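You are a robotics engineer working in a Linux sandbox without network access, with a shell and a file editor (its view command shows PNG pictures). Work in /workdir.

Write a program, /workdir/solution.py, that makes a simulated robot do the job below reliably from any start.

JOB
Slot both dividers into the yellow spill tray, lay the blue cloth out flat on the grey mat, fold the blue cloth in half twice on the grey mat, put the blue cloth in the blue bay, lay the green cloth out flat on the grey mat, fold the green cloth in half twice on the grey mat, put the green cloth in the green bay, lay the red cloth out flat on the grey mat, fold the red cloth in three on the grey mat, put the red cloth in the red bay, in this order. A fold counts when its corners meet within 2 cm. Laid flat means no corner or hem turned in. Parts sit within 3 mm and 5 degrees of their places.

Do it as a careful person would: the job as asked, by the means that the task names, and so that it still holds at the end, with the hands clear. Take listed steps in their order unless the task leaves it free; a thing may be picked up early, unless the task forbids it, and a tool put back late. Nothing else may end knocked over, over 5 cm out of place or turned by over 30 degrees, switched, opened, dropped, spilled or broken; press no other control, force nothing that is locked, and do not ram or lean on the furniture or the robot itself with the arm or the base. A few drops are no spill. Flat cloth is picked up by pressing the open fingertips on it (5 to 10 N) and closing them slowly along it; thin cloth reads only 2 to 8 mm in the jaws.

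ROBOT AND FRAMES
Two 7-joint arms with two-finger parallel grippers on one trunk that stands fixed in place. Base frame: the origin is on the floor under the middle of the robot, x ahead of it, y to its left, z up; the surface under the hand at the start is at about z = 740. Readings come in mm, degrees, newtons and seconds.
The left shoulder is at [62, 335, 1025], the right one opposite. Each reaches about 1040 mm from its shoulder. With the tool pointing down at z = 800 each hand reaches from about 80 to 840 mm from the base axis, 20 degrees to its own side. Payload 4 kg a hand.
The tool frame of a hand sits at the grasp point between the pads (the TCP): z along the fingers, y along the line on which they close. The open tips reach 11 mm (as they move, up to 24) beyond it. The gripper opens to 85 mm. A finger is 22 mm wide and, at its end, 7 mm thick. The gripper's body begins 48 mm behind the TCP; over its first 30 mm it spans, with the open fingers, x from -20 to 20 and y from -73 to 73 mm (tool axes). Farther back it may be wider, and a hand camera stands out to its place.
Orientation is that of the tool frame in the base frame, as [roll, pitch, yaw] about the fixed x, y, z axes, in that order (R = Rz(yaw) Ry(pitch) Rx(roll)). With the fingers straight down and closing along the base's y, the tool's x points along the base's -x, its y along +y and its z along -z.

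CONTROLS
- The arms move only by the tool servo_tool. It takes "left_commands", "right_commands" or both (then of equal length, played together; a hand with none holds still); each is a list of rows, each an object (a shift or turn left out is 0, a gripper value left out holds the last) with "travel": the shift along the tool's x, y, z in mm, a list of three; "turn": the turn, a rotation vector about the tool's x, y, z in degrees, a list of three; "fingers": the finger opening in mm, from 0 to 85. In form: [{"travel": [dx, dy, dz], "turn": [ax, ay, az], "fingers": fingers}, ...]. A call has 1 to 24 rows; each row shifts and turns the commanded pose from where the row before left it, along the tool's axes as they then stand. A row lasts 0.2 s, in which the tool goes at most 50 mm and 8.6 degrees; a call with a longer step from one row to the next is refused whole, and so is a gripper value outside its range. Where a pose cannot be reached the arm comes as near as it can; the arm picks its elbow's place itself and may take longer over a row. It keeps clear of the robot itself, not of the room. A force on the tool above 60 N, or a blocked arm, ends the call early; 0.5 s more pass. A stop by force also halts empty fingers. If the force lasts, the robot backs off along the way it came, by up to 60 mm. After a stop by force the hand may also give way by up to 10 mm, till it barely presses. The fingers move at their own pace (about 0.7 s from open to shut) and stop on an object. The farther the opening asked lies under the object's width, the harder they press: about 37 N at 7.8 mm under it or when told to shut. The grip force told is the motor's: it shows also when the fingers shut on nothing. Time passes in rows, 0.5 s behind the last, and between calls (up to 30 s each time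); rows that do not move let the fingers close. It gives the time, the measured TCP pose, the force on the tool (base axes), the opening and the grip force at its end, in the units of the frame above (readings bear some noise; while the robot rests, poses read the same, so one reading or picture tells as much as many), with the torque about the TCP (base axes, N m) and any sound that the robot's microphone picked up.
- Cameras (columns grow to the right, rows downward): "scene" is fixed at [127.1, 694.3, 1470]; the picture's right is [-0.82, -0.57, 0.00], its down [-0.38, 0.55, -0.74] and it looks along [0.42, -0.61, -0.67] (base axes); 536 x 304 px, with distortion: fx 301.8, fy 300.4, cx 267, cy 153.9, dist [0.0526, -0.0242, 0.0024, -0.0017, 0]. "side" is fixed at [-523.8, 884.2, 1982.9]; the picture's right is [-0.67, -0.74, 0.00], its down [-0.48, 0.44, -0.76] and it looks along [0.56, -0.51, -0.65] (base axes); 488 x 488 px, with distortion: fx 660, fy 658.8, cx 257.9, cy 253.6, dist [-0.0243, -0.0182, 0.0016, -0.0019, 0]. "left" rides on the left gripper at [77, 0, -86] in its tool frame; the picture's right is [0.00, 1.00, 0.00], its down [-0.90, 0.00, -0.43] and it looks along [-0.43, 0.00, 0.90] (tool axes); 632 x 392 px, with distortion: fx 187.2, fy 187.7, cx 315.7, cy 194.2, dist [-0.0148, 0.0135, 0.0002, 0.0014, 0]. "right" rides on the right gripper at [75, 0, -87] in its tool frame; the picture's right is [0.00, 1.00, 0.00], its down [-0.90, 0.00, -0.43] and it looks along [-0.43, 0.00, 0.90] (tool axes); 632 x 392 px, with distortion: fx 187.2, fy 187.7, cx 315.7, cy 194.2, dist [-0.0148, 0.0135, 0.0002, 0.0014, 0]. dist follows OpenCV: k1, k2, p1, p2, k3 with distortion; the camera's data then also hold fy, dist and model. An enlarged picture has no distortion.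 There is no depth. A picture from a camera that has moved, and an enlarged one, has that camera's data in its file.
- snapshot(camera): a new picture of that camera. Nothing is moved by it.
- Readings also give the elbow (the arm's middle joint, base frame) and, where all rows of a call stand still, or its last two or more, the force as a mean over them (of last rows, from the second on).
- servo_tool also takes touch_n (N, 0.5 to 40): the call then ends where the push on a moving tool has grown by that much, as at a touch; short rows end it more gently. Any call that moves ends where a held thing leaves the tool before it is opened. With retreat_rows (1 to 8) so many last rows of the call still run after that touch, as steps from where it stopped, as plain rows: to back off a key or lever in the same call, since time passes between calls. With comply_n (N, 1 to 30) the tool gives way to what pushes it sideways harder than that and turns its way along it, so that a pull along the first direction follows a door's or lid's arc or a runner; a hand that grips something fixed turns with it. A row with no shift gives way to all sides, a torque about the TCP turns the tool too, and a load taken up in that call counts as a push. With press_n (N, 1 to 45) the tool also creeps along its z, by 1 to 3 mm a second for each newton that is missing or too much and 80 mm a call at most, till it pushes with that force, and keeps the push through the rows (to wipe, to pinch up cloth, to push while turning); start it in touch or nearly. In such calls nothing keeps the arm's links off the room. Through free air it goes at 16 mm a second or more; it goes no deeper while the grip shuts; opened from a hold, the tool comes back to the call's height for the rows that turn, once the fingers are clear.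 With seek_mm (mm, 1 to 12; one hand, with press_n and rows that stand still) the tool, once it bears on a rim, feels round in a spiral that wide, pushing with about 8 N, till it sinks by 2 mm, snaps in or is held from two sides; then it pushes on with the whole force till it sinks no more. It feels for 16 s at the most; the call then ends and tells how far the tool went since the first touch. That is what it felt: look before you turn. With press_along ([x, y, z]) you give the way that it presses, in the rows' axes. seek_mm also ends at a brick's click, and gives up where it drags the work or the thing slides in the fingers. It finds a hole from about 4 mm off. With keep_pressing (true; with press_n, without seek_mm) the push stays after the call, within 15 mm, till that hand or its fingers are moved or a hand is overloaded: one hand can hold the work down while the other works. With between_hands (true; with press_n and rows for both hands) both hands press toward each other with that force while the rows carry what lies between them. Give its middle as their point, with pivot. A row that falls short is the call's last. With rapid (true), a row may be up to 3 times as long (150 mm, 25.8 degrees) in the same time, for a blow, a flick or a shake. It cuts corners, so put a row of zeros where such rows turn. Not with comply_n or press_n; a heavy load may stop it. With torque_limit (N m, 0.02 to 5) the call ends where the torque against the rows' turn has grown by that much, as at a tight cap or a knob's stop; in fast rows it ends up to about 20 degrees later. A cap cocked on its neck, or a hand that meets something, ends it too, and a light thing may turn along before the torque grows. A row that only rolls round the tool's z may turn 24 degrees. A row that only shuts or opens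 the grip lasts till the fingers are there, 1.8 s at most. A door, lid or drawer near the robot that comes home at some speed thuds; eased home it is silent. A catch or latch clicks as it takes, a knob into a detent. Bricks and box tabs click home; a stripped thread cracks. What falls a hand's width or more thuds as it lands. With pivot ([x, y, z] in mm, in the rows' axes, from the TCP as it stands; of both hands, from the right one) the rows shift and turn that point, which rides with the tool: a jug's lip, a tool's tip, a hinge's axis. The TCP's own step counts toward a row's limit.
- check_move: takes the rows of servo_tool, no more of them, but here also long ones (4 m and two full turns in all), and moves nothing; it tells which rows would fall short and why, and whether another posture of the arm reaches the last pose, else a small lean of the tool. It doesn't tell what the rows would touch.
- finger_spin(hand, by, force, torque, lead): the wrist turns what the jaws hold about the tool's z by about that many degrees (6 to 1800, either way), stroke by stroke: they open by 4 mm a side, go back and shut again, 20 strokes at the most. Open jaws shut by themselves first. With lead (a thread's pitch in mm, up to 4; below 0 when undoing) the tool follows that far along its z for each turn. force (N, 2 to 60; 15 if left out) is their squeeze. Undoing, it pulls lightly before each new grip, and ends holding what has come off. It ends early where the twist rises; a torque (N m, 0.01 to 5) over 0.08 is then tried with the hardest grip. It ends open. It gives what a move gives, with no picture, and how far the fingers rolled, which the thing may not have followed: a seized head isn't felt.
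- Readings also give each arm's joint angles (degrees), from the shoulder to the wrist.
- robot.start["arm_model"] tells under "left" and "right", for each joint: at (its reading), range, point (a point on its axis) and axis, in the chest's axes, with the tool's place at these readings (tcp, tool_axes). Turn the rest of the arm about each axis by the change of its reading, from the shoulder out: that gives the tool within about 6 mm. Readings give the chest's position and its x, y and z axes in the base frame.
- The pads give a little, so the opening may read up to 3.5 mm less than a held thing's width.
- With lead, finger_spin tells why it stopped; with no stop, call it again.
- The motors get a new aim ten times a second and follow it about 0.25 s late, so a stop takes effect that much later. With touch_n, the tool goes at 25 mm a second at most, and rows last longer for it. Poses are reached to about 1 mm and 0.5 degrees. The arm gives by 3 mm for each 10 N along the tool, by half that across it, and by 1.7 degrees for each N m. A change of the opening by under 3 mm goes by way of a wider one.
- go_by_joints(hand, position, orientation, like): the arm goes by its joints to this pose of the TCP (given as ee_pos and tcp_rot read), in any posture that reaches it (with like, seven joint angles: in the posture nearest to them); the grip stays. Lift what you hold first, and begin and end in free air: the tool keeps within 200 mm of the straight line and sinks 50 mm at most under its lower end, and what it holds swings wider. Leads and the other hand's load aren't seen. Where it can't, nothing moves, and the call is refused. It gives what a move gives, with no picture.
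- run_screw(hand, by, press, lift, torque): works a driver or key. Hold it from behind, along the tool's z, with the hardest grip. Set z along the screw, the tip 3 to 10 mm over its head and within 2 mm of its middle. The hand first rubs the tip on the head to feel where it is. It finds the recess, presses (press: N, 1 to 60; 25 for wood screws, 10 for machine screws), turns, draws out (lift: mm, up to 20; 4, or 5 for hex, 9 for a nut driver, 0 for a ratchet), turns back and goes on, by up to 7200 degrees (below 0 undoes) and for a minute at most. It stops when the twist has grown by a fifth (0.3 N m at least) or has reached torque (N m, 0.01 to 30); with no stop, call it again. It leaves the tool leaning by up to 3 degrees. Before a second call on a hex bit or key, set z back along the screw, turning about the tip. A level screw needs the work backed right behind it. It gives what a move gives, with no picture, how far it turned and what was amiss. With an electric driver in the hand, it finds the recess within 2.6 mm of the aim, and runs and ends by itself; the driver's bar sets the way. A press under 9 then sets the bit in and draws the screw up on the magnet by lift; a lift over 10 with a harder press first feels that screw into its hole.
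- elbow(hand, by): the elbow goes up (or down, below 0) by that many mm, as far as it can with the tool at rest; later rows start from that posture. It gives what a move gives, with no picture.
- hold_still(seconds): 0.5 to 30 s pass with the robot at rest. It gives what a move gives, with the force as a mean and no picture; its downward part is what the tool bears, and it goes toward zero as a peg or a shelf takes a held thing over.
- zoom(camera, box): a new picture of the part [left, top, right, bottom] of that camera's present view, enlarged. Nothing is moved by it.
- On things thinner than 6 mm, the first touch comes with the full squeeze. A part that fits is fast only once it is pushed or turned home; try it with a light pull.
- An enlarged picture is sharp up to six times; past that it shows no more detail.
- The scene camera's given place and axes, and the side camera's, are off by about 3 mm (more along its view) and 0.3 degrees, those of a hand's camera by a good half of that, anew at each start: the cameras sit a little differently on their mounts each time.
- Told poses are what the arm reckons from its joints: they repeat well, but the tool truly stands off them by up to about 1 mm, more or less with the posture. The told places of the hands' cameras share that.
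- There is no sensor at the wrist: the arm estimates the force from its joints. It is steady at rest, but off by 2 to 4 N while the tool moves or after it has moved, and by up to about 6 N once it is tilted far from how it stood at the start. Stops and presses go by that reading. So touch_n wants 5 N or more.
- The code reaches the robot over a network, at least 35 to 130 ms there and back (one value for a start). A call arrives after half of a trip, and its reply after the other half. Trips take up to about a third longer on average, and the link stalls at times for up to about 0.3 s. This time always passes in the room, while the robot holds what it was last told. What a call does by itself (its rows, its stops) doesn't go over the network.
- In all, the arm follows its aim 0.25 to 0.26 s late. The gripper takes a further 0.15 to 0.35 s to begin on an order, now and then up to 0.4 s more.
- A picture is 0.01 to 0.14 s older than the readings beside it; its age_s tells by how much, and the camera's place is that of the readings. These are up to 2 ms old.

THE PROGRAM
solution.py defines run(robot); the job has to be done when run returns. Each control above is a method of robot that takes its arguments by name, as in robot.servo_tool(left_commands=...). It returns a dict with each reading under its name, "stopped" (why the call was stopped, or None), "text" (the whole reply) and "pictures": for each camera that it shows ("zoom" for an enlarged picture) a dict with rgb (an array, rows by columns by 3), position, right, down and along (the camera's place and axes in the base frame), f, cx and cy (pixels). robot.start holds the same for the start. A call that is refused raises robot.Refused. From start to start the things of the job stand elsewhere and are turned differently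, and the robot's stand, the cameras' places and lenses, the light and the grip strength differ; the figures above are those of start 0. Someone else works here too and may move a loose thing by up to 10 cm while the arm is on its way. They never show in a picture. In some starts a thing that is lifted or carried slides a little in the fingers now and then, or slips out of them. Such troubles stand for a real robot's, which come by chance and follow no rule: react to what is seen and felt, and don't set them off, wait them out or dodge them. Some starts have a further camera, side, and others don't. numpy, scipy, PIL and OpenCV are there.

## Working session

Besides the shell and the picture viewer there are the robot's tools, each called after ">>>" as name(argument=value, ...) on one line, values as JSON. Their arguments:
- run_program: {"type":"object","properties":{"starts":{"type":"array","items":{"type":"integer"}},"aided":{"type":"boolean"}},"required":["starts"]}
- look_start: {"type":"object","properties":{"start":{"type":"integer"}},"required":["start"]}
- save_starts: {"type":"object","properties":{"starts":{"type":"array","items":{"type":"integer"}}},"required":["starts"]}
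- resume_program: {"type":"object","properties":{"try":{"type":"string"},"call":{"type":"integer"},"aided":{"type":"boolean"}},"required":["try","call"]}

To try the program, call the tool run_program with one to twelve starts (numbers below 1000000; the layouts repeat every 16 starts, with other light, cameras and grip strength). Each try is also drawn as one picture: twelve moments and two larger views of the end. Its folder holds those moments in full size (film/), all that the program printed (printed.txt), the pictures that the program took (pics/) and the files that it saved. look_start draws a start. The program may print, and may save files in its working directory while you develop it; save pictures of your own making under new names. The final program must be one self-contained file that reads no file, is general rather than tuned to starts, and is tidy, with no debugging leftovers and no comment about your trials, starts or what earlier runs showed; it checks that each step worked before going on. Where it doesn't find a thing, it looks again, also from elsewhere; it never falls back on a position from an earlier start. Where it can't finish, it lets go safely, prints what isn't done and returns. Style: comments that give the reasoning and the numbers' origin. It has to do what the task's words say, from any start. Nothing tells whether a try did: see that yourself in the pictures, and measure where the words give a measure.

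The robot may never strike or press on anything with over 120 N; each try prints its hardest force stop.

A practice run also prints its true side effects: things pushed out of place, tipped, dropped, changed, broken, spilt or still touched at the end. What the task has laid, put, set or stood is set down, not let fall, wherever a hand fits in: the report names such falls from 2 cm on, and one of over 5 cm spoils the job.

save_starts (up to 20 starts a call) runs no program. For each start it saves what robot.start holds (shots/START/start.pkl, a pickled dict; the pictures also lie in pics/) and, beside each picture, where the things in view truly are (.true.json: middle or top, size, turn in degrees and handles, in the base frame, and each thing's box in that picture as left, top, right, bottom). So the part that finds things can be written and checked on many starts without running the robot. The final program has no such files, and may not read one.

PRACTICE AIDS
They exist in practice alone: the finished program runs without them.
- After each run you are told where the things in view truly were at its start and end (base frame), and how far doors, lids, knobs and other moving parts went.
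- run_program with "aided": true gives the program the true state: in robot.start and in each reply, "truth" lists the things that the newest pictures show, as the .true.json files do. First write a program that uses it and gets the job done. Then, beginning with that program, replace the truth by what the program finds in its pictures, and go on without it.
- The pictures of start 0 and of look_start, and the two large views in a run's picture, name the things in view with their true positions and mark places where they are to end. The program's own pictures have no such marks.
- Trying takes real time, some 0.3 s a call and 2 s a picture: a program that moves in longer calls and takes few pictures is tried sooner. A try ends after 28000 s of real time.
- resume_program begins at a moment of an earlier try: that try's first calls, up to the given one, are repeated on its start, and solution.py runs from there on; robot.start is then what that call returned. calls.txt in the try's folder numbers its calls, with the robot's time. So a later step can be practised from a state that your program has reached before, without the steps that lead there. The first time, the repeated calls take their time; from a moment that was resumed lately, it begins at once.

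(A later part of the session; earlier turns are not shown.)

```bash
cd /workdir; sed -n 1,420p dev/d_cloth.py
```

```text
# ---------------------------------------------------------------- handling cloth

P = dict(tries=8, stow_bite=38., bite=30., tilt=3., tilt2=4.5, force=7., slant=50., lay_slant=15., slack=8.,
         open=26., sweep=20., arc=(62., 62.), tip=12., halve_side=20., brush=75., brush2=50., ops=14,
         low=3., apex2=0.95, behind=70., stop=16., open2=16., width1=34., slant2=45., over=-2., stow=1, q5=27, over3=-6., bite2=32., part=98., side2=16., tilt_end=10., far=18., near=16., scrape=1, shift=0.)

PLEAT = 16.  # So much cloth goes into each side of a pleat in the jaws.

# Where a pose is out of reach: (a lean away from the shoulder, less of the slant asked for), in degrees; the least first.
EASINGS = sorted(itertools.product((0, 8, -8, 16, -16, 24, -24), (0, 10, 20, 35)), key=lambda e: abs(e[0]) + e[1])


def tip_pose(point, z, rot):
    """The pose with the shut fingertips over the point and their lowest edge at height z."""
    return vec(point, z + 11 * abs(rot[2, 0]) + 7 * abs(rot[2, 1])) - TIP * rot[:, 2], rot


class Grip:
    """A pinch: the open jaws come down with their middle at `first` and shut at `point`, along
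    `inward`. With a tilt, the finger on the side away from `inward` is the lower one."""

    def __init__(self, first, point, inward, width, tilt=0., lean_cost=0.5, z=MAT_TOP):
        self.first, self.point, self.inward, self.width, self.tilt, self.z = first, point, inward, width, tilt, z
        self.lean_cost, self.slant_cost, self.least_bend, self.scrapes = lean_cost, 0., 27, False
        # The openings that tell of a good hold. Empty jaws read 0.1 mm or less, a pleat of one layer 1.5 to 3.
        self.gaps = 0.5, 20

    def pose(self, rot, opening):
        """The hand's pose at this opening, if `rot` is its orientation at the full width. The tilt grows as
        the jaws close, so that the outer finger stays on the table and no hem slips through under it."""
        more = min(self.tilt * (self.width + 7) / (opening + 7), max(P['tilt_end'], self.tilt)) - self.tilt
        rot = tipped(more * self.scrapes, heading(self.inward)) @ rot
        return vec(self.point + (self.first - self.point) * opening / self.width, 0) - TIP * rot[:, 2], rot


def pleat(point, across, width=42., **options):
    """A pinch with both fingers on the cloth."""
    return Grip(point, point, across, width, **options)


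def hem_grip(edge, inward, pinned=False, bite=None, lean_cost=0.5, tilt=None):
    """A pinch square to an edge, with the outer finger on the table beside it. The plain one draws
    the top layer toward the edge. In the pinned one the inner finger stays put while the outer
    one shoves all layers into the jaws, and the rest of the cloth lies still."""
    bite = bite or P['bite']
    first = edge + (bite - 8) / 2 * inward
    return Grip(first, edge + bite * inward if pinned else first, inward, bite + 8, tilt or (P['tilt'] if pinned else 2.), lean_cost=lean_cost)


class Cloth:
    def __init__(self, rig, room, colour):
        self.rig, self.room, self.colour, self.size = rig, room, colour, vec(CLOTHS[colour])
        self.mat = room.mat
        self.place, self.ahead = None, np.zeros(2)
        self.missed = []

    # -- looking

    def view(self, place, radius, height):
        """The outline, if the cloth lies about there and is wholly in view."""
        rig = self.rig
        for _ in range(3):
            centre = vec(place, MAT_TOP + height)
            self.room.present('left', rig.view_pose('left', centre, 400, 0))
            shape = find_cloth(rig.close_up('left', ring(centre, radius, MAT_TOP)), self.colour, centre, self.mat, self.room.over_tray)
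            if shape is None:
                break
            self.place = place = (shape.outline.min(0) + shape.outline.max(0)) / 2
            if shape.whole:
                return shape
            radius = max(radius + 40, 195)
        return None

    def look(self, radius=195., height=1.):
        """The outline of the cloth on the table. From the tray it is fetched there first."""
        room = self.room
        for _ in range(6):
            if self.place is None or not room.over_tray(self.place):
                spots = room.search(lambda pic: spot_cloth(pic, self.colour, room.over_tray), self.mat + vec(150, 230))
                for place in itertools.chain([] if self.place is None else [self.place], spots):
                    shape = self.view(place, radius, height)
                    if shape is not None:
                        return shape
            shape = self.seen_in_tray(room.tray[:2], 200)
            self.place = shape and room.tray[:2]
            if shape:
                self.fetch(shape)
        raise Trouble('the %s cloth is not to be seen' % self.colour)

    # -- planning and doing one move of the cloth

    def ways(self, hand, grip, track):
        """All ways in which the hand can take the grip and follow the track of (place, height over
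        the mat, swing about the vertical[, slant of the fingers, its heading]): a list of (cost, poses, bodies)."""
        rig, chain, found = self.rig, self.rig.chain[hand], []
        fingers = grip.first + (grip.width / 2 + 7) * np.outer((1, -1), grip.inward)
        if grip.z == MAT_TOP and self.room.over_tray(fingers, 14).any():
            return found
        # At the pinch the hand leans only about the closing line, so that both fingers touch.
        for side, lean in itertools.product((90, -90), (0, 8, -8, 16, -16, 24, -24, 32, -32)):
            spin = heading(grip.inward) + side
            rot = tipped(grip.tilt, heading(grip.inward)) @ hand_down(spin, lean, spin)
            poses, cost, swung = [tip_pose(grip.point, grip.z, rot)], grip.lean_cost * abs(lean), 0
            postures = [self.room.posture(hand, poses[0], grip.least_bend)]
            for xy, height, swing, *slant in track:
                if postures[-1] is None:
                    break
                degrees, toward = slant or (0, 0)
                turned = turn_about(UP, swing) @ rot
                for extra, short in EASINGS:
                    if short <= degrees:
                        pose = tip_pose(xy, MAT_TOP + height, tipped(extra, rig.outward(hand, xy)) @ tipped(degrees - short, toward) @ turned)
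                        posture = self.room.posture(hand, pose, grip.least_bend)
                        if posture is not None:
                            break
                # The wrist must not have to go round the other way, which would wring the cloth.
                wrung = abs(rig.tilt_and_spin(hand, *pose)[3] - rig.tilt_and_spin(hand, *poses[-1])[3] - swing + swung) > 120
                poses.append(pose)
                postures.append(None if wrung else posture)
                cost, swung = cost + 0.15 * abs(extra) + grip.slant_cost * short, swing
            if postures[-1] is not None:
                # The right arm is to keep its wrist well bent where its elbow is near the wall.
                cost += 4 * (hand == 'right') * max(max(33 - q[5], 0) * (q[0] < 15) for q in postures)
                found.append((cost, poses, [chain.body(pose) for pose in poses]))
        return sorted(found, key=lambda way: way[0])

    def plan(self, choices):
        """The best of the choices, each (cost, {hand: (grip, track)}, anything), as
        ({hand: (grip, poses)}, anything); or None."""
        best, least = None, np.inf
        for cost, jobs, note in sorted(choices, key=lambda c: c[0]):
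            if cost >= least:
                break
            options = list(itertools.takewhile(bool, (self.ways(h, *job) for h, job in jobs.items())))
            for ways in itertools.product(*options) if len(options) == len(jobs) else ():
                total = cost + sum(w[0] for w in ways)
                if total >= least:
                    continue
                room = min(map(clearance, ways[0][2], ways[1][2])) if len(ways) == 2 else 50
                total += max(30 - room, 0)
                if room > 15 and total < least:
                    best, least = ({h: (jobs[h][0], w[1]) for h, w in zip(jobs, ways)}, note), total
        return best

    def work_jaws(self, jobs, start, end):
        """With the fingertips pressed on the cloth, go from one share of the grips' widths to another."""
        rig = self.rig
        # The push must have built up before the fingers begin to move.
        rig.play({h: [{'fingers': start * grip.width}] * 8 for h, (grip, _) in jobs.items()}, press_n=P['force'])
        for _ in range(4):
            count = max(int(max(abs(end * grip.width - rig.gap(h)) for h, (grip, _) in jobs.items()) // 4), 1)
            rows = {}
            for h, (grip, poses) in jobs.items():
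                openings = np.linspace(min(rig.gap(h), grip.width), end * grip.width, count + 1)
                steps = rows_through([grip.pose(poses[0][1], w) for w in openings])
                rows[h] = [dict(row, fingers=float(w)) for row, w in zip(steps, openings[1:])] * any(
                    norm(g.first - g.point) for g, _ in jobs.values()) + [{'fingers': end * grip.width}]
            # A call may end early where cloth slips about between the fingers.
            if not rig.play(rows, press_n=P['force']):
                return

    def pinch(self, jobs):
        """Tells whether all hands have a hold."""
        rig = self.rig
        firsts = {h: (poses[0][0] + vec(grip.first - grip.point, 1), poses[0][1]) for h, (grip, poses) in jobs.items()}
        failed = list(jobs)
        if self.room.approach(firsts, {h: grip.width for h, (grip, _) in jobs.items()}):
            self.work_jaws(jobs, 1., 0.)
            failed = [h for h, (grip, _) in jobs.items() if not grip.gaps[0] < rig.gap(h) < grip.gaps[1]]
            if not failed:
                self.missed = []
                return True
            # Opened on the cloth, the fingers draw the pleat out again.
            self.work_jaws(jobs, 0., 0.85)
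        self.missed += [jobs[h][0].point for h in failed]
        rig.move({h: (rig.pos(h) + 70 * UP, None) for h in jobs})
        return False

    def carry(self, jobs, step, first=1, last=None):
        """Follow the tracks to their ends even if a hand loses its hold, so that nothing is let fall."""
        self.rig.follow({h: poses[first:last] for h, (_, poses) in jobs.items()}, step)

    @staticmethod
    def landing(hem, ahead, swing, layers, slant):
        """The stages of a track that put a held hem down at `hem`; see set_down."""
        low, end, (behind, high) = 1.7 * layers + 3, hem - 2 * PLEAT * ahead, P['arc']
        return [(end, low, swing), (end + P['sweep'] * ahead, low, swing)] + [
            (hem - (P['tip'] + s) * ahead, low + z, swing, lean, heading(-ahead)) for s, z, lean in (
                (0.4 * behind, 0.6 * high, 0.5 * P['slant']), (behind, high, P['slant']), (0.3 * behind, 0.45 * high, slant), (0, 0, slant))]

    def set_down(self, jobs):
        """The pinch has doubled the hem over, and the cloth keeps that crease. So the jaws open, stand the
        flap up, take it anew, bend it the other way and put it down."""
        rig = self.rig
        rig.set_fingers(jobs, P['open'])
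        self.carry(jobs, 7, -5, -4)
        rig.set_fingers(jobs, 0)
        # Bent by one hand alone, the hem would draw the cloth askew.
        self.carry(jobs, 25, -4 if all(rig.gap(h) > 0.5 for h in jobs) else -1)
        self.withdraw(jobs)

    def withdraw(self, jobs, opening=14):
        """Open a little and draw the fingers back along themselves, then up."""
        rig = self.rig
        rig.set_fingers(jobs, opening)
        rig.move({h: (rig.pos(h) - 28 * rig.rot(h)[:, 2], None) for h in jobs}, step=25)
        rig.move({h: (rig.pos(h) + 60 * UP, None) for h in jobs}, step=25, fingers=40)

    # -- laying out

    def drag_out(self, grip):
        """Lift the cloth by a corner till it hangs free, and trail it across the mat."""
        x, choices = np.clip(self.mat[0], 400, 450), []
        for turned, (hand, side) in itertools.product((0, 30, -30, 60, -60), (('left', 1), ('right', -1))):
            grip_ = pleat(grip.point, along(heading(grip.inward) + turned), z=grip.z)
            swing = wrap(90 - heading(grip_.inward), 180)
            path = ((330, norm(self.size)), (30, 90), (-100, 8)) if side > 0 else ((-150, norm(self.size) + 10), (90, 100), (220, 8))
            track = [(grip.point, 350 if self.room.over_tray(grip.point) else 150, 0)] + [(vec(x, self.mat[1] + y), z, swing) for y, z in path]
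            choices.append((abs(turned) / 2 + 40 * (side < 0), {hand: (grip_, track)}, -side * Y))
        plan = self.plan(choices)
        if plan and self.pinch(plan[0]):
            self.carry(plan[0], 45)
            self.withdraw(plan[0], 36)
            self.place, self.ahead = self.mat + 60 * Y, plan[1]
        return plan is not None

    def stretch(self, jobs, most):
        """Move the hands apart till the cloth is taut between them. Returns their spacing."""
        rig = self.rig
        a, b = ((rig.pos(h) + TIP * rig.rot(h)[:, 2])[:2] for h in jobs)
        out = dict(zip(jobs, (unit(a - b), unit(b - a))))
        # The force reads up to 4 N off while the arm moves.
        rig.move({h: (rig.pos(h) + vec(out[h], 0) * (most - norm(a - b)) / 2, None) for h in jobs}, step=4, touch_n=6)
        a, b = ((rig.pos(h) + TIP * rig.rot(h)[:, 2])[:2] for h in jobs)
        return norm(a - b) - P['slack']

    def lay(self, grips, spacing, hem):
        """Lift the cloth by two grips, the first at a corner and the second some `spacing` mm away along the
        cloth, and trail it onto the mat. `hem` is the length of the hem if they are at its ends and it lies straight.
        The cloth is turned over by this, so that the pinched hem ends on top."""
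        choices, chord = [], grips[1].point - grips[0].point
        inward = normal(unit(chord)) * (1 if normal(chord) @ (grips[0].inward + grips[1].inward) > 0 else -1)
        crosswise = spacing > self.size.max()
        for (ahead, cost), order, turns in itertools.product(((X, 0), (-X, 8), (-Y, -4)), (HANDS, HANDS[::-1]), (0, 1)):
            swing = wrap(heading(ahead) - heading(inward))
            swing -= turns * 360 * np.sign(swing)
            # The mat is longer along y, and so the cloth is to lie.
            wide, deep = self.size[::-1] if ahead[0] else self.size
            if abs(swing) > 190 or (hem and hem != wide) or (crosswise and ahead[1]):
                continue
            onward = turn_about(UP, swing)[:2, :2] @ unit(chord)
            middle = self.mat + 40 * crosswise * Y - max(wide - 28 - spacing, 0) * (not hem) / 2 * onward
            deep = norm(self.size) / 2 + 25 if crosswise else deep
            hang = (deep if hem or crosswise else np.hypot(self.size.max(), self.size.max() - spacing)) - 25
            start = middle - (deep / 2 + (55 if ahead[0] > 0 else 25 if ahead[0] else 110)) * ahead
            jobs, centre = {}, grips[0].point + chord / 2
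            for h, grip, side in zip(order, grips, (-0.5, 0.5)):
                turn = swing + wrap(heading(inward) - heading(grip.inward)) * (not crosswise)
                line, end = side * spacing * onward, middle + deep / 2 * ahead
                # Half way to the mat, the hem has made half of its swing.
                jobs[h] = grip, [(grip.point, 140, 0), ((centre + start) / 2 + turn_about(UP, swing / 2)[:2, :2] @ (side * chord), hang + 30, turn / 2),
                                 (start + side * norm(chord) * onward, hang + 30, turn), (start + line + 20 * ahead, hang - 5, turn),
                                 (end + line - 100 * ahead, 50, turn), (end + line - 60 * ahead, 20, turn)
                                 ] + self.landing(end + line, ahead, turn, 1, P['lay_slant'])[:1 if crosswise else None]
                grip.slant_cost = 0.15
            choices.append((0.1 * abs(swing) + cost, jobs, (ahead, onward)))
        plan = self.plan(choices)
        if plan and self.pinch(plan[0]):
            jobs, (self.ahead, onward) = plan
            self.carry(jobs, 42, 1, 4)
            if not hem:
                more = self.stretch(jobs, min(spacing + 110, norm(self.size))) - spacing
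                # The hand on the tray's side keeps clear of it.
                shift = max(more - 30, 0) / 2 * Y * abs(onward[1])
                jobs = {h: (grip, [(pos + vec(side * more * onward + shift, 0), rot) for pos, rot in poses])
                        for side, (h, (grip, poses)) in zip((-0.5, 0.5), jobs.items())}
            self.carry(jobs, 42, 4, 8)
            self.withdraw(jobs, 36) if crosswise else self.set_down(jobs)
            self.place = self.mat
        return plan is not None

    def hem_length(self, length):
        return self.size[np.abs(self.size - length).argmin()]

    def offers(self, shape, top_only):
        """The ways to take hold that the outline offers, best first: (merit, grips, spacing, hem). With
        top_only both fingers stand on the cloth, so that a hem is parted from what lies under it."""
        found, count = [], len(shape.outline)

        def grip_at(index):
            edge, inward = shape.outline[index % count], shape.inward[index % count]
            return pleat(edge + 21 * inward, inward, 34) if top_only else hem_grip(edge, inward)

        if shape.area > 0.85 * self.size.prod():
            for k in range(4):
                a, b = shape.quad[k], shape.quad[(k + 1) % 4]
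                e, hem = unit(b - a), self.hem_length(shape.sides[k] + 6)
                beside = np.abs((shape.outline - a) @ normal(e)) < 5
                flaws = shape.missing[k] + shape.missing[(k + 1) % 4] + abs(shape.sides[k] - hem) + 100 * np.mean(shape.shadow[beside])
                points = [shape.outline[np.linalg.norm(shape.outline - p, axis=1).argmin()] for p in (a + 15 * e, b - 15 * e)]
                found.append((400 - 4 * flaws, [hem_grip(p, normal(e)) for p in points], norm(points[0] - points[1]), hem))
        # A long straight side is likely a hem if it casts little shadow, ends at a right angle, and hung lowest and so lies hindmost.
        for start, length, angles in shape.straights():
            side = shape.span(start, 0, length)
            ends = [15 + 35 / np.tan(np.radians(np.clip(angle, 35, 90))) for angle in angles]
            grips = [grip_at(start + int(ends[0])), grip_at(start + length - int(ends[1]))][::1 if abs(angles[0] - 90) < abs(angles[1] - 90) else -1]
            trust = (0.85 + 0.25 * shape.inward[side].mean(0) @ self.ahead) / (1 + (np.mean(shape.shadow[side]) / 0.16) ** 2)
            trust /= 1 + (np.abs(vec(angles) - 90).min() / 25) ** 2
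            spacing = norm(grips[1].point - grips[0].point)
            if 115 < spacing and length < self.size.max() + 12:
                found.append((trust * (spacing - 40), grips, spacing, None))
        # Any two corners of the cloth's own will do, whatever lies between them.
        rear = (shape.outline @ self.ahead).min() + 25 * norm(self.ahead)
        own = [1 / (1 + (c['doubt'] * (0.6 if c['tip'] @ self.ahead < rear else 0.85)) ** 3) for c in shape.corners]
        for (corner, trust), (other, other_trust) in itertools.permutations(zip(shape.corners, own), 2):
            grips, length = [grip_at(corner['index'] + 14), grip_at(other['index'] - 14)], (other['index'] - corner['index']) % count
            apart, hem = norm(grips[1].point - grips[0].point), self.hem_length(length + 6)
            if length < count / 2 and 110 < apart < self.size.max() - 20:
                straight = abs(length - hem) < 20 and apart > hem - 42
                found.append((trust * other_trust * (300 if straight else 200), grips,
                              apart if straight else max(apart, self.size.min() - 28), hem if straight else None))
        # The two ends of a long narrow shape are opposite corners; hung by them, the cloth opens to a triangle.
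        points = shape.outline[::4]
        a, b = (points[i] for i in divmod(int(np.linalg.norm(points[:, None] - points, axis=2).argmax()), len(points)))
        if norm(b - a) > 0.6 * norm(self.size):
            ends = [(p, unit(points[np.linalg.norm(points - p, axis=1) < 45].mean(0) - p)) for p in (a, b)]
            found.append((70 if shape.area < 0.48 * self.size.prod() else 30, [pleat(p + 18 * inward, inward) for p, inward in ends], norm(self.size) - 40, None))
        for corner, trust in zip(shape.corners, own):
            inward = unit(corner['sides'][1] + corner['sides'][-1])
            found.append((45 * trust, [pleat(corner['tip'] + 18 * inward, inward)], None, None))
        return sorted(found, key=lambda f: -f[0] * 0.3 ** sum(norm(g.point - p) < 15 for g in f[1] for p in self.missed))

    def on_mat(self, shape):
        return (np.abs(shape.outline - self.mat) < MAT / 2 + 4).all()

    def is_spread(self, shape):
        """A hem that is turned in takes 16 mm or more off a side."""
        due = min((self.size[[0, 1, 0, 1]], self.size[[1, 0, 1, 0]]), key=lambda sides: norm(sides - shape.sides))
        return np.abs(shape.sides - due).max() < 15 and shape.area > 0.9 * self.size.prod() and self.on_mat(shape)

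    def is_flat(self, shape):
        """A corner that is turned in leaves a gap of 11 mm or more."""
        return self.is_spread(shape) and shape.missing.max() < 9 and shape.area > 0.925 * self.size.prod()

    def smooth_corner(self, shape, corner):
        """A corner that is turned in on top is opened by one finger, while the other holds the cloth down behind it."""
        turned_in = shape.nearest(corner) - corner
        inward, width = unit(turned_in), max(2 * norm(turned_in) + 8, 32)
        point = corner + (width + 7) * inward
        grip = Grip(point - width / 2 * inward, point, inward, width, -0.7)
        plan = self.plan([(5 * (h == 'right'), {h: (grip, [])}, h) for h in HANDS])
        if plan and self.room.approach({plan[1]: (plan[0][plan[1]][1][0][0] + 2 * UP, plan[0][plan[1]][1][0][1])}, 0):
            self.work_jaws(plan[0], 0., 1.)
            self.rig.move({plan[1]: (self.rig.pos(plan[1]) + 60 * UP, None)}, step=30)

    def lay_flat(self):
        area, stalls, smoothed = 0, 0, False
        for _ in range(P['ops']):
            shape = self.look()
            ears = shape.quad[(shape.missing > 7) & (shape.missing < 36)]
            if len(ears) and self.is_spread(shape) and not smoothed:
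                for corner in ears:
                    self.smooth_corner(shape, corner)
                smoothed = True
                continue
            smoothed = False
            if self.is_flat(shape):
                return shape
            # What lies on the tray is not in the outline.
            if self.room.over_tray(shape.outline, 8).any():
                far = np.linalg.norm(shape.outline - self.room.tray[:2], axis=1).argmax()
                if self.drag_out(pleat(shape.outline[far] + 25 * shape.inward[far], shape.inward[far])):
                    continue
            # A cloth that comes no further open has been held by two layers.
            stalls = stalls + 1 if 0.4 < shape.area / self.size.prod() < 0.8 and shape.area < 1.08 * area else 0
            area = shape.area
            for _, grips, spacing, hem in self.offers(shape, stalls % 2 == 1):
                if self.lay(grips, spacing, hem) if spacing else self.drag_out(*grips):
                    break
        raise Trouble('the %s cloth does not lie flat' % self.colour)

    # -- folding

    def fits(self, shape, side, least, most):
        """Whether the outline is a rectangle on the mat within these sizes, along the edge that faces `side` and square to it."""
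        extent = shape.extent(side)
        return (extent > least).all() and (extent < most).all() and shape.area > 0.86 * extent.prod() and self.on_mat(shape)

    def drape(self, choices):
        """Fold without touching a corner: lift the cloth by two pleats on the line of the fold, so that both parts hang
        down, and trail them onto the mat; the hinder part ends on top. Each choice is (cost, the two grips, the
        swing about the vertical, where their middle ends, the way of trailing, the lengths that hang, longest first)."""
        plans = []
        for (cost, grips, swing, end, ahead, hangs), order in itertools.product(choices, (HANDS, HANDS[::-1])):
            # Each hem brushes along for a good way before more cloth comes down, or a curled one would be tucked under.
            slant = 30 if ahead[1] else 8
            stages = [(0, 6, slant), (0.2 * hangs[-1] + 5, 0.25 * hangs[-1] + 4, slant)]
            for hang in hangs[::-1]:
                run = stages[-1][0] + 0.8 * hang - stages[-1][1]
                stages += [(run + 10, 0.8 * hang, 0), (run + 10 + (P['brush'] if hang == hangs[0] else P['brush2']), 0.95 * hang, 0)]
            stages.append((stages[-1][0] + 10, hangs[0] + 30, 0))
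            middle, jobs = (grips[0].point + grips[1].point) / 2, {}
            for h, grip in zip(order, grips):
                line = end + turn_about(UP, swing)[:2, :2] @ (grip.point - middle)
                jobs[h] = grip, [(grip.point, hangs[0] + 30, 0)] + [(line - s * ahead, z, swing, slant, heading(-ahead)) for s, z, slant in stages[::-1]]
                grip.slant_cost = 0.1
            plans.append((cost + 0.1 * abs(swing), jobs, (ahead, end - (hangs[0] / 2 - 10) * ahead)))
        plan = self.plan(plans)
        if plan is None or not self.pinch(plan[0]):
            return False
        jobs, (self.ahead, self.place) = plan
        self.carry(jobs, 25)
        self.withdraw(jobs)
        return True

    def first_fold(self, shape, side, part, crease, ahead):
        """The choice for drape that folds so many mm at the edge facing `side` onto the rest, with the crease ending at `crease`."""
        a, b, c, d = shape.edge(side)
```

```bash
cd /workdir; sed -n 420,600p dev/d_cloth.py
```

```text
        a, b, c, d = shape.edge(side)
        e, depth = unit(b + c - a - d), norm(c + d - a - b) / 2
        length = self.hem_length(depth)
        # What the outline lacks of the cloth's length is in the hem that was last held, which curls up.
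        inset = length / 2 - part - (length - depth) / 2 * normal(e) @ self.ahead
        middle, reach = (a + b + c + d) / 4 - inset * normal(e), norm(b + c - a - d) / 4 - P['halve_side']
        grips = [pleat(middle + sign * reach * e, normal(e), P['width1']) for sign in (-1, 1)]
        hangs = sorted({part - PLEAT, length - part - PLEAT}, reverse=True)
        return grips, wrap(heading(ahead) - heading(normal(e))), crease - PLEAT * ahead, ahead, hangs

    def turn_over(self, shape, side, layers):
        """Take the hem that faces `side` over to the opposite edge, as one turns a page. Of a
        halved cloth (which makes 4 layers) it is the two far corners that have to meet."""
        a, b, c, d = shape.tips(side)
        e, halved = unit(b - a), layers == 4
        start, goal = max((a, d), (b, c), key=lambda pair: pair[0] @ X) if halved else ((a + b) / 2, (c + d) / 2)
        ahead, reach = unit(goal - start), norm(goal - start)
        swing, jobs, low = 2 * wrap(heading(ahead) - heading(normal(e))), [], 1.7 * layers + P['low']
        behind = min(P['behind'], 0.28 * reach)
        for corner, way in sorted(((a, e), (b, -e)), key=lambda end: end[0] @ X):
            # The nearer end of a halved cloth is its crease; at the farther one the two layers lie loose.
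            loose = not halved or len(jobs) == 1
            hem = shape.nearest(corner + (P['side2'] if not halved else P['far'] if loose else P['near']) * way)
            target = hem + (reach - 2 * (hem - start) @ ahead + (P['over'] if halved else P['over3'])) * ahead + halved * P['shift'] * X
            # Of two layers, a leaning finger lets the lower hem slip through; at the crease that does no harm.
            scrapes = halved and loose
            grip = hem_grip(hem, normal(e), True, *((P['bite2'], 3 if loose else 0.5, 3. if scrapes else P['tilt2']) if halved else ()))
            grip.gaps, grip.slant_cost, grip.least_bend, grip.scrapes, track = (0.5, 12), 0.4 if loose else 0.1, 0 if halved else 24, scrapes, []
            for angle, slant in ((20, 0), (65, 0), (110, 0.4), (150, 1), (175, 1)):
                x, z = (reach / 2 - 2 * PLEAT) * along(180 - angle)
                share = 0.5 + x / reach
                track.append((hem + share * (target - hem), max(P['apex2'] * z, low), swing * share, slant * P['slant2'], heading(-ahead)))
            target = target - (halved and loose) * (P['far'] - 14) * way
            ironing = [(track[-1][0] + 20 * ahead, 52, swing, 15, heading(-ahead))] + [
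                (target - s * ahead, z, swing) for s, z in ((behind, 45), (behind, low), (P['stop'], low))]
            jobs.append((grip, track + (track[-1:] * 4 + ironing if jobs else ironing + ironing[-1:] * 4)))
        plan = self.plan([(0, dict(zip(order, jobs)), order) for order in (HANDS, HANDS[::-1])])
        if plan is None or not self.pinch(plan[0]):
            return False
        jobs, order = plan
        self.carry(jobs, 25, 1, 6)
        # The page slides on the cloth below at the least touch, so one hand holds it while the other irons.
        for h, first in zip(order, (6, 10)):
            self.iron(h, jobs[h][1][first:first + 4])
        self.rig.move({h: (self.rig.pos(h) + 60 * UP, None) for h in jobs}, step=25)
        self.place = (c + d) / 2 - reach / 4 * ahead
        return True

    def iron(self, hand, poses):
        """The pinch has doubled the hem over. A finger sweeps it open from behind, and both press it flat and stay on it."""
        rig = self.rig
        rig.set_fingers([hand], P['open2'])
        rig.move({hand: (rig.pos(hand) - 28 * rig.rot(hand)[:, 2], None)}, step=25)
        rig.move({hand: poses[:3]}, step=30, fingers=25)
        rig.move({hand: poses[3]}, step=8)
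        rig.set_fingers([hand], *[25] * 6, press_n=5, keep_pressing=True)

    def open_out(self, shape, side):
        """Undo a fold: lift the top layer by its hem, which lies along the edge that faces `side`, and lay the cloth anew."""
        a, b = shape.edge(side)[:2]
        e = unit(b - a)
        grips = [pleat(p + 30 * normal(e), normal(e), 36) for p in (a + 20 * e, b - 20 * e)]
        if abs(norm(b - a) - self.size[0]) < 20:
            self.lay(grips, norm(b - a) - 40, self.size[0])

    def is_halved(self, shape):
        return self.fits(shape, X, (252, 122), (268, 136))

    def is_quartered(self, shape):
        return self.fits(shape, X, (118, 118), (137, 136)) and shape.extent(X).sum() < 269 and shape.roughness(Y) < 0.1

    def fold_in_four(self, shape):
        half = self.size[0] / 2
        # For the second fold the hands stand close together. They do so best with the open edge's middle at y = 50, and at
        # x = 470 or, on a mat that lies far enough to the left, up to 530; within that, the packet is to be in line with its bay.
        in_line = self.room.in_tray(self.room.labels[self.colour])[0] + half / 2
        best = vec(np.clip(in_line, 470, 530 if self.mat[1] > 0 else 470), 50)
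        crease = np.clip(best, self.mat - (5, 24), self.mat + (130, 24)) - half * X
        if not self.drape([(0, *self.first_fold(shape, side, half, crease, -X)) for side in (X, Y, -Y)]):
            return None
        for _ in range(4):
            shape = self.look(170, 2.5)
            if not self.is_halved(shape):
                break
            if self.turn_over(shape, -Y, 4):
                shape = self.look(170, 6)
                if self.is_quartered(shape):
                    return shape
                top = shape.tips(X)[1]
                self.drag_out(pleat(top + 35 * unit(shape.centre - top), unit(shape.centre - top)))
                return None
        self.open_out(shape, X)
        return None

    def fold_in_three(self, shape):
        """Like a letter: one third is laid in, and the other over it."""
        # The right hand cannot lean as the last move needs beyond y = 200, so the fold goes to the left only on a mat that lies far to the right.
        ways = ((20 * (self.mat[1] > 35), self.mat + 150 * Y, Y), (10, self.mat - 85 * Y, -Y))
        ends = [side for side in (X, -X, Y, -Y) if shape.extent(side)[0] < shape.extent(side)[1]]
        if not self.drape([(cost, *self.first_fold(shape, side, P['part'], *way)) for side in ends for cost, *way in ways]):
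            return None
        for _ in range(4):
            shape = self.look(180, 1.5)
            if not self.fits(shape, Y, (250, 191), (267, 214)):
                break
            if self.turn_over(shape, -self.ahead, 3):
                shape = self.look(170, 4)
                if self.fits(shape, Y, (250, 92), (269, 113)):
                    return shape
                self.open_out(shape, self.ahead)
                break
        return None

    # -- stowing

    def slide_in(self, shape):
        """The choices for drawing the folded cloth by the crease on its right side over the tray's wall into its bay."""
        room, (edge, e), (length, depth) = self.room, shape.middle_of_edge(-Y), shape.extent(-Y)
        (x, y), wall, jobs = room.labels[self.colour], TRAY[1] / 2, []
        end, swing = y - depth / 2 + 2 * PLEAT, wrap(room.tray[2] - heading(e))
        # The rim is 33 mm above the mat, the dividers 43; the long one lies 16 mm beyond the tray's middle.
        way = [(wall + 45, 40), (wall + 10, 52), (wall - 40, 52)] if y > 0 else [(wall + 45, 45), (wall + 10, 60), (-50, 60)]
        for aside in (0,) if length < 200 or P['stow'] == 1 else (-65, 65):
            grip = hem_grip(edge + aside * e, normal(e), pinned=True, bite=P['stow_bite'], lean_cost=1)
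            jobs.append((grip, [(grip.point, 12, 0)] + [(room.in_tray(vec(x + aside, y)), z, swing, 20 * (aside < 0 and y < 0), -90)
                                                        for y, z in way + [(end - 6, 42), (end - 6, 20), (end, 12)]]))
        return [(0, dict(zip(HANDS[-len(jobs):], jobs)), None)]

    def deliver(self, choices):
        plan = self.plan(choices)
        if plan is None or not self.pinch(plan[0]):
            return False
        self.carry(plan[0], 25)
        self.rig.set_fingers(plan[0], 30)
        self.rig.move({h: (self.rig.pos(h) + 90 * UP, None) for h in plan[0]}, step=30)
        return True

    def seen_in_tray(self, place, radius):
        rig, centre = self.rig, vec(place, FLOOR + 6)
        self.room.present('right', rig.view_pose('right', centre, 360, 0))
        return find_cloth(rig.close_up('right', ring(centre, radius, FLOOR)), self.colour, centre, self.mat)

    def is_stowed(self, shape):
        """Whether it lies within its bay, and no layer has slid out."""
        square, bay = self.size[0] == self.size[1], self.room.in_tray(self.room.labels[self.colour])
        half, least, most = ((82, 83), (116, 116), (137, 137)) if square else ((169, 66), (244, 88), (272, 116))
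        inside = np.abs((shape.outline - bay) @ turn_about(UP, self.room.tray[2])[:2, :2]) < vec(half) + 3
        extent = shape.extent(Y)
        return inside.all() and (extent > least).all() and (extent < most).all() and shape.area > 0.86 * extent.prod()

    def fetch(self, shape):
        """Take the cloth out of the tray, by a place near its outline where the fingers are clear of walls and dividers."""
        points = (shape.outline + 30 * shape.inward)[::10]
        x, y = ((points - self.room.tray[:2]) @ turn_about(UP, self.room.tray[2])[:2, :2]).T
        free = np.min([TRAY[0] / 2 - abs(x), TRAY[1] / 2 - abs(y), abs(y + 16), np.where(y > -16, abs(x), 99)], axis=0)
        merit = np.minimum(free, 45) + 0.1 * np.linalg.norm(points - shape.centre, axis=1)
        merit -= [30 * sum(norm(point - p) < 15 for p in self.missed) for point in points]
        for point in points[np.argsort(-merit)[:5]]:
            if self.drag_out(pleat(point, unit(shape.centre - point), z=FLOOR + 8)):
                return

    def put_away(self):
        room, square = self.room, self.size[0] == self.size[1]
        for _ in range(P['tries']):
            shape = (self.fold_in_four if square else self.fold_in_three)(self.lay_flat())
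            for _ in range(3 * bool(shape)):
                room.check_tray()
                if self.deliver(self.slide_in(shape)):
                    self.place = room.in_tray(room.labels[self.colour])
                    shape = self.seen_in_tray(self.place, 130 if square else 170)
                    if shape and self.is_stowed(shape):
                        return
                    break
                shape = self.look(170, 5)
        raise Trouble('the %s cloth is not folded and put away' % self.colour)
```

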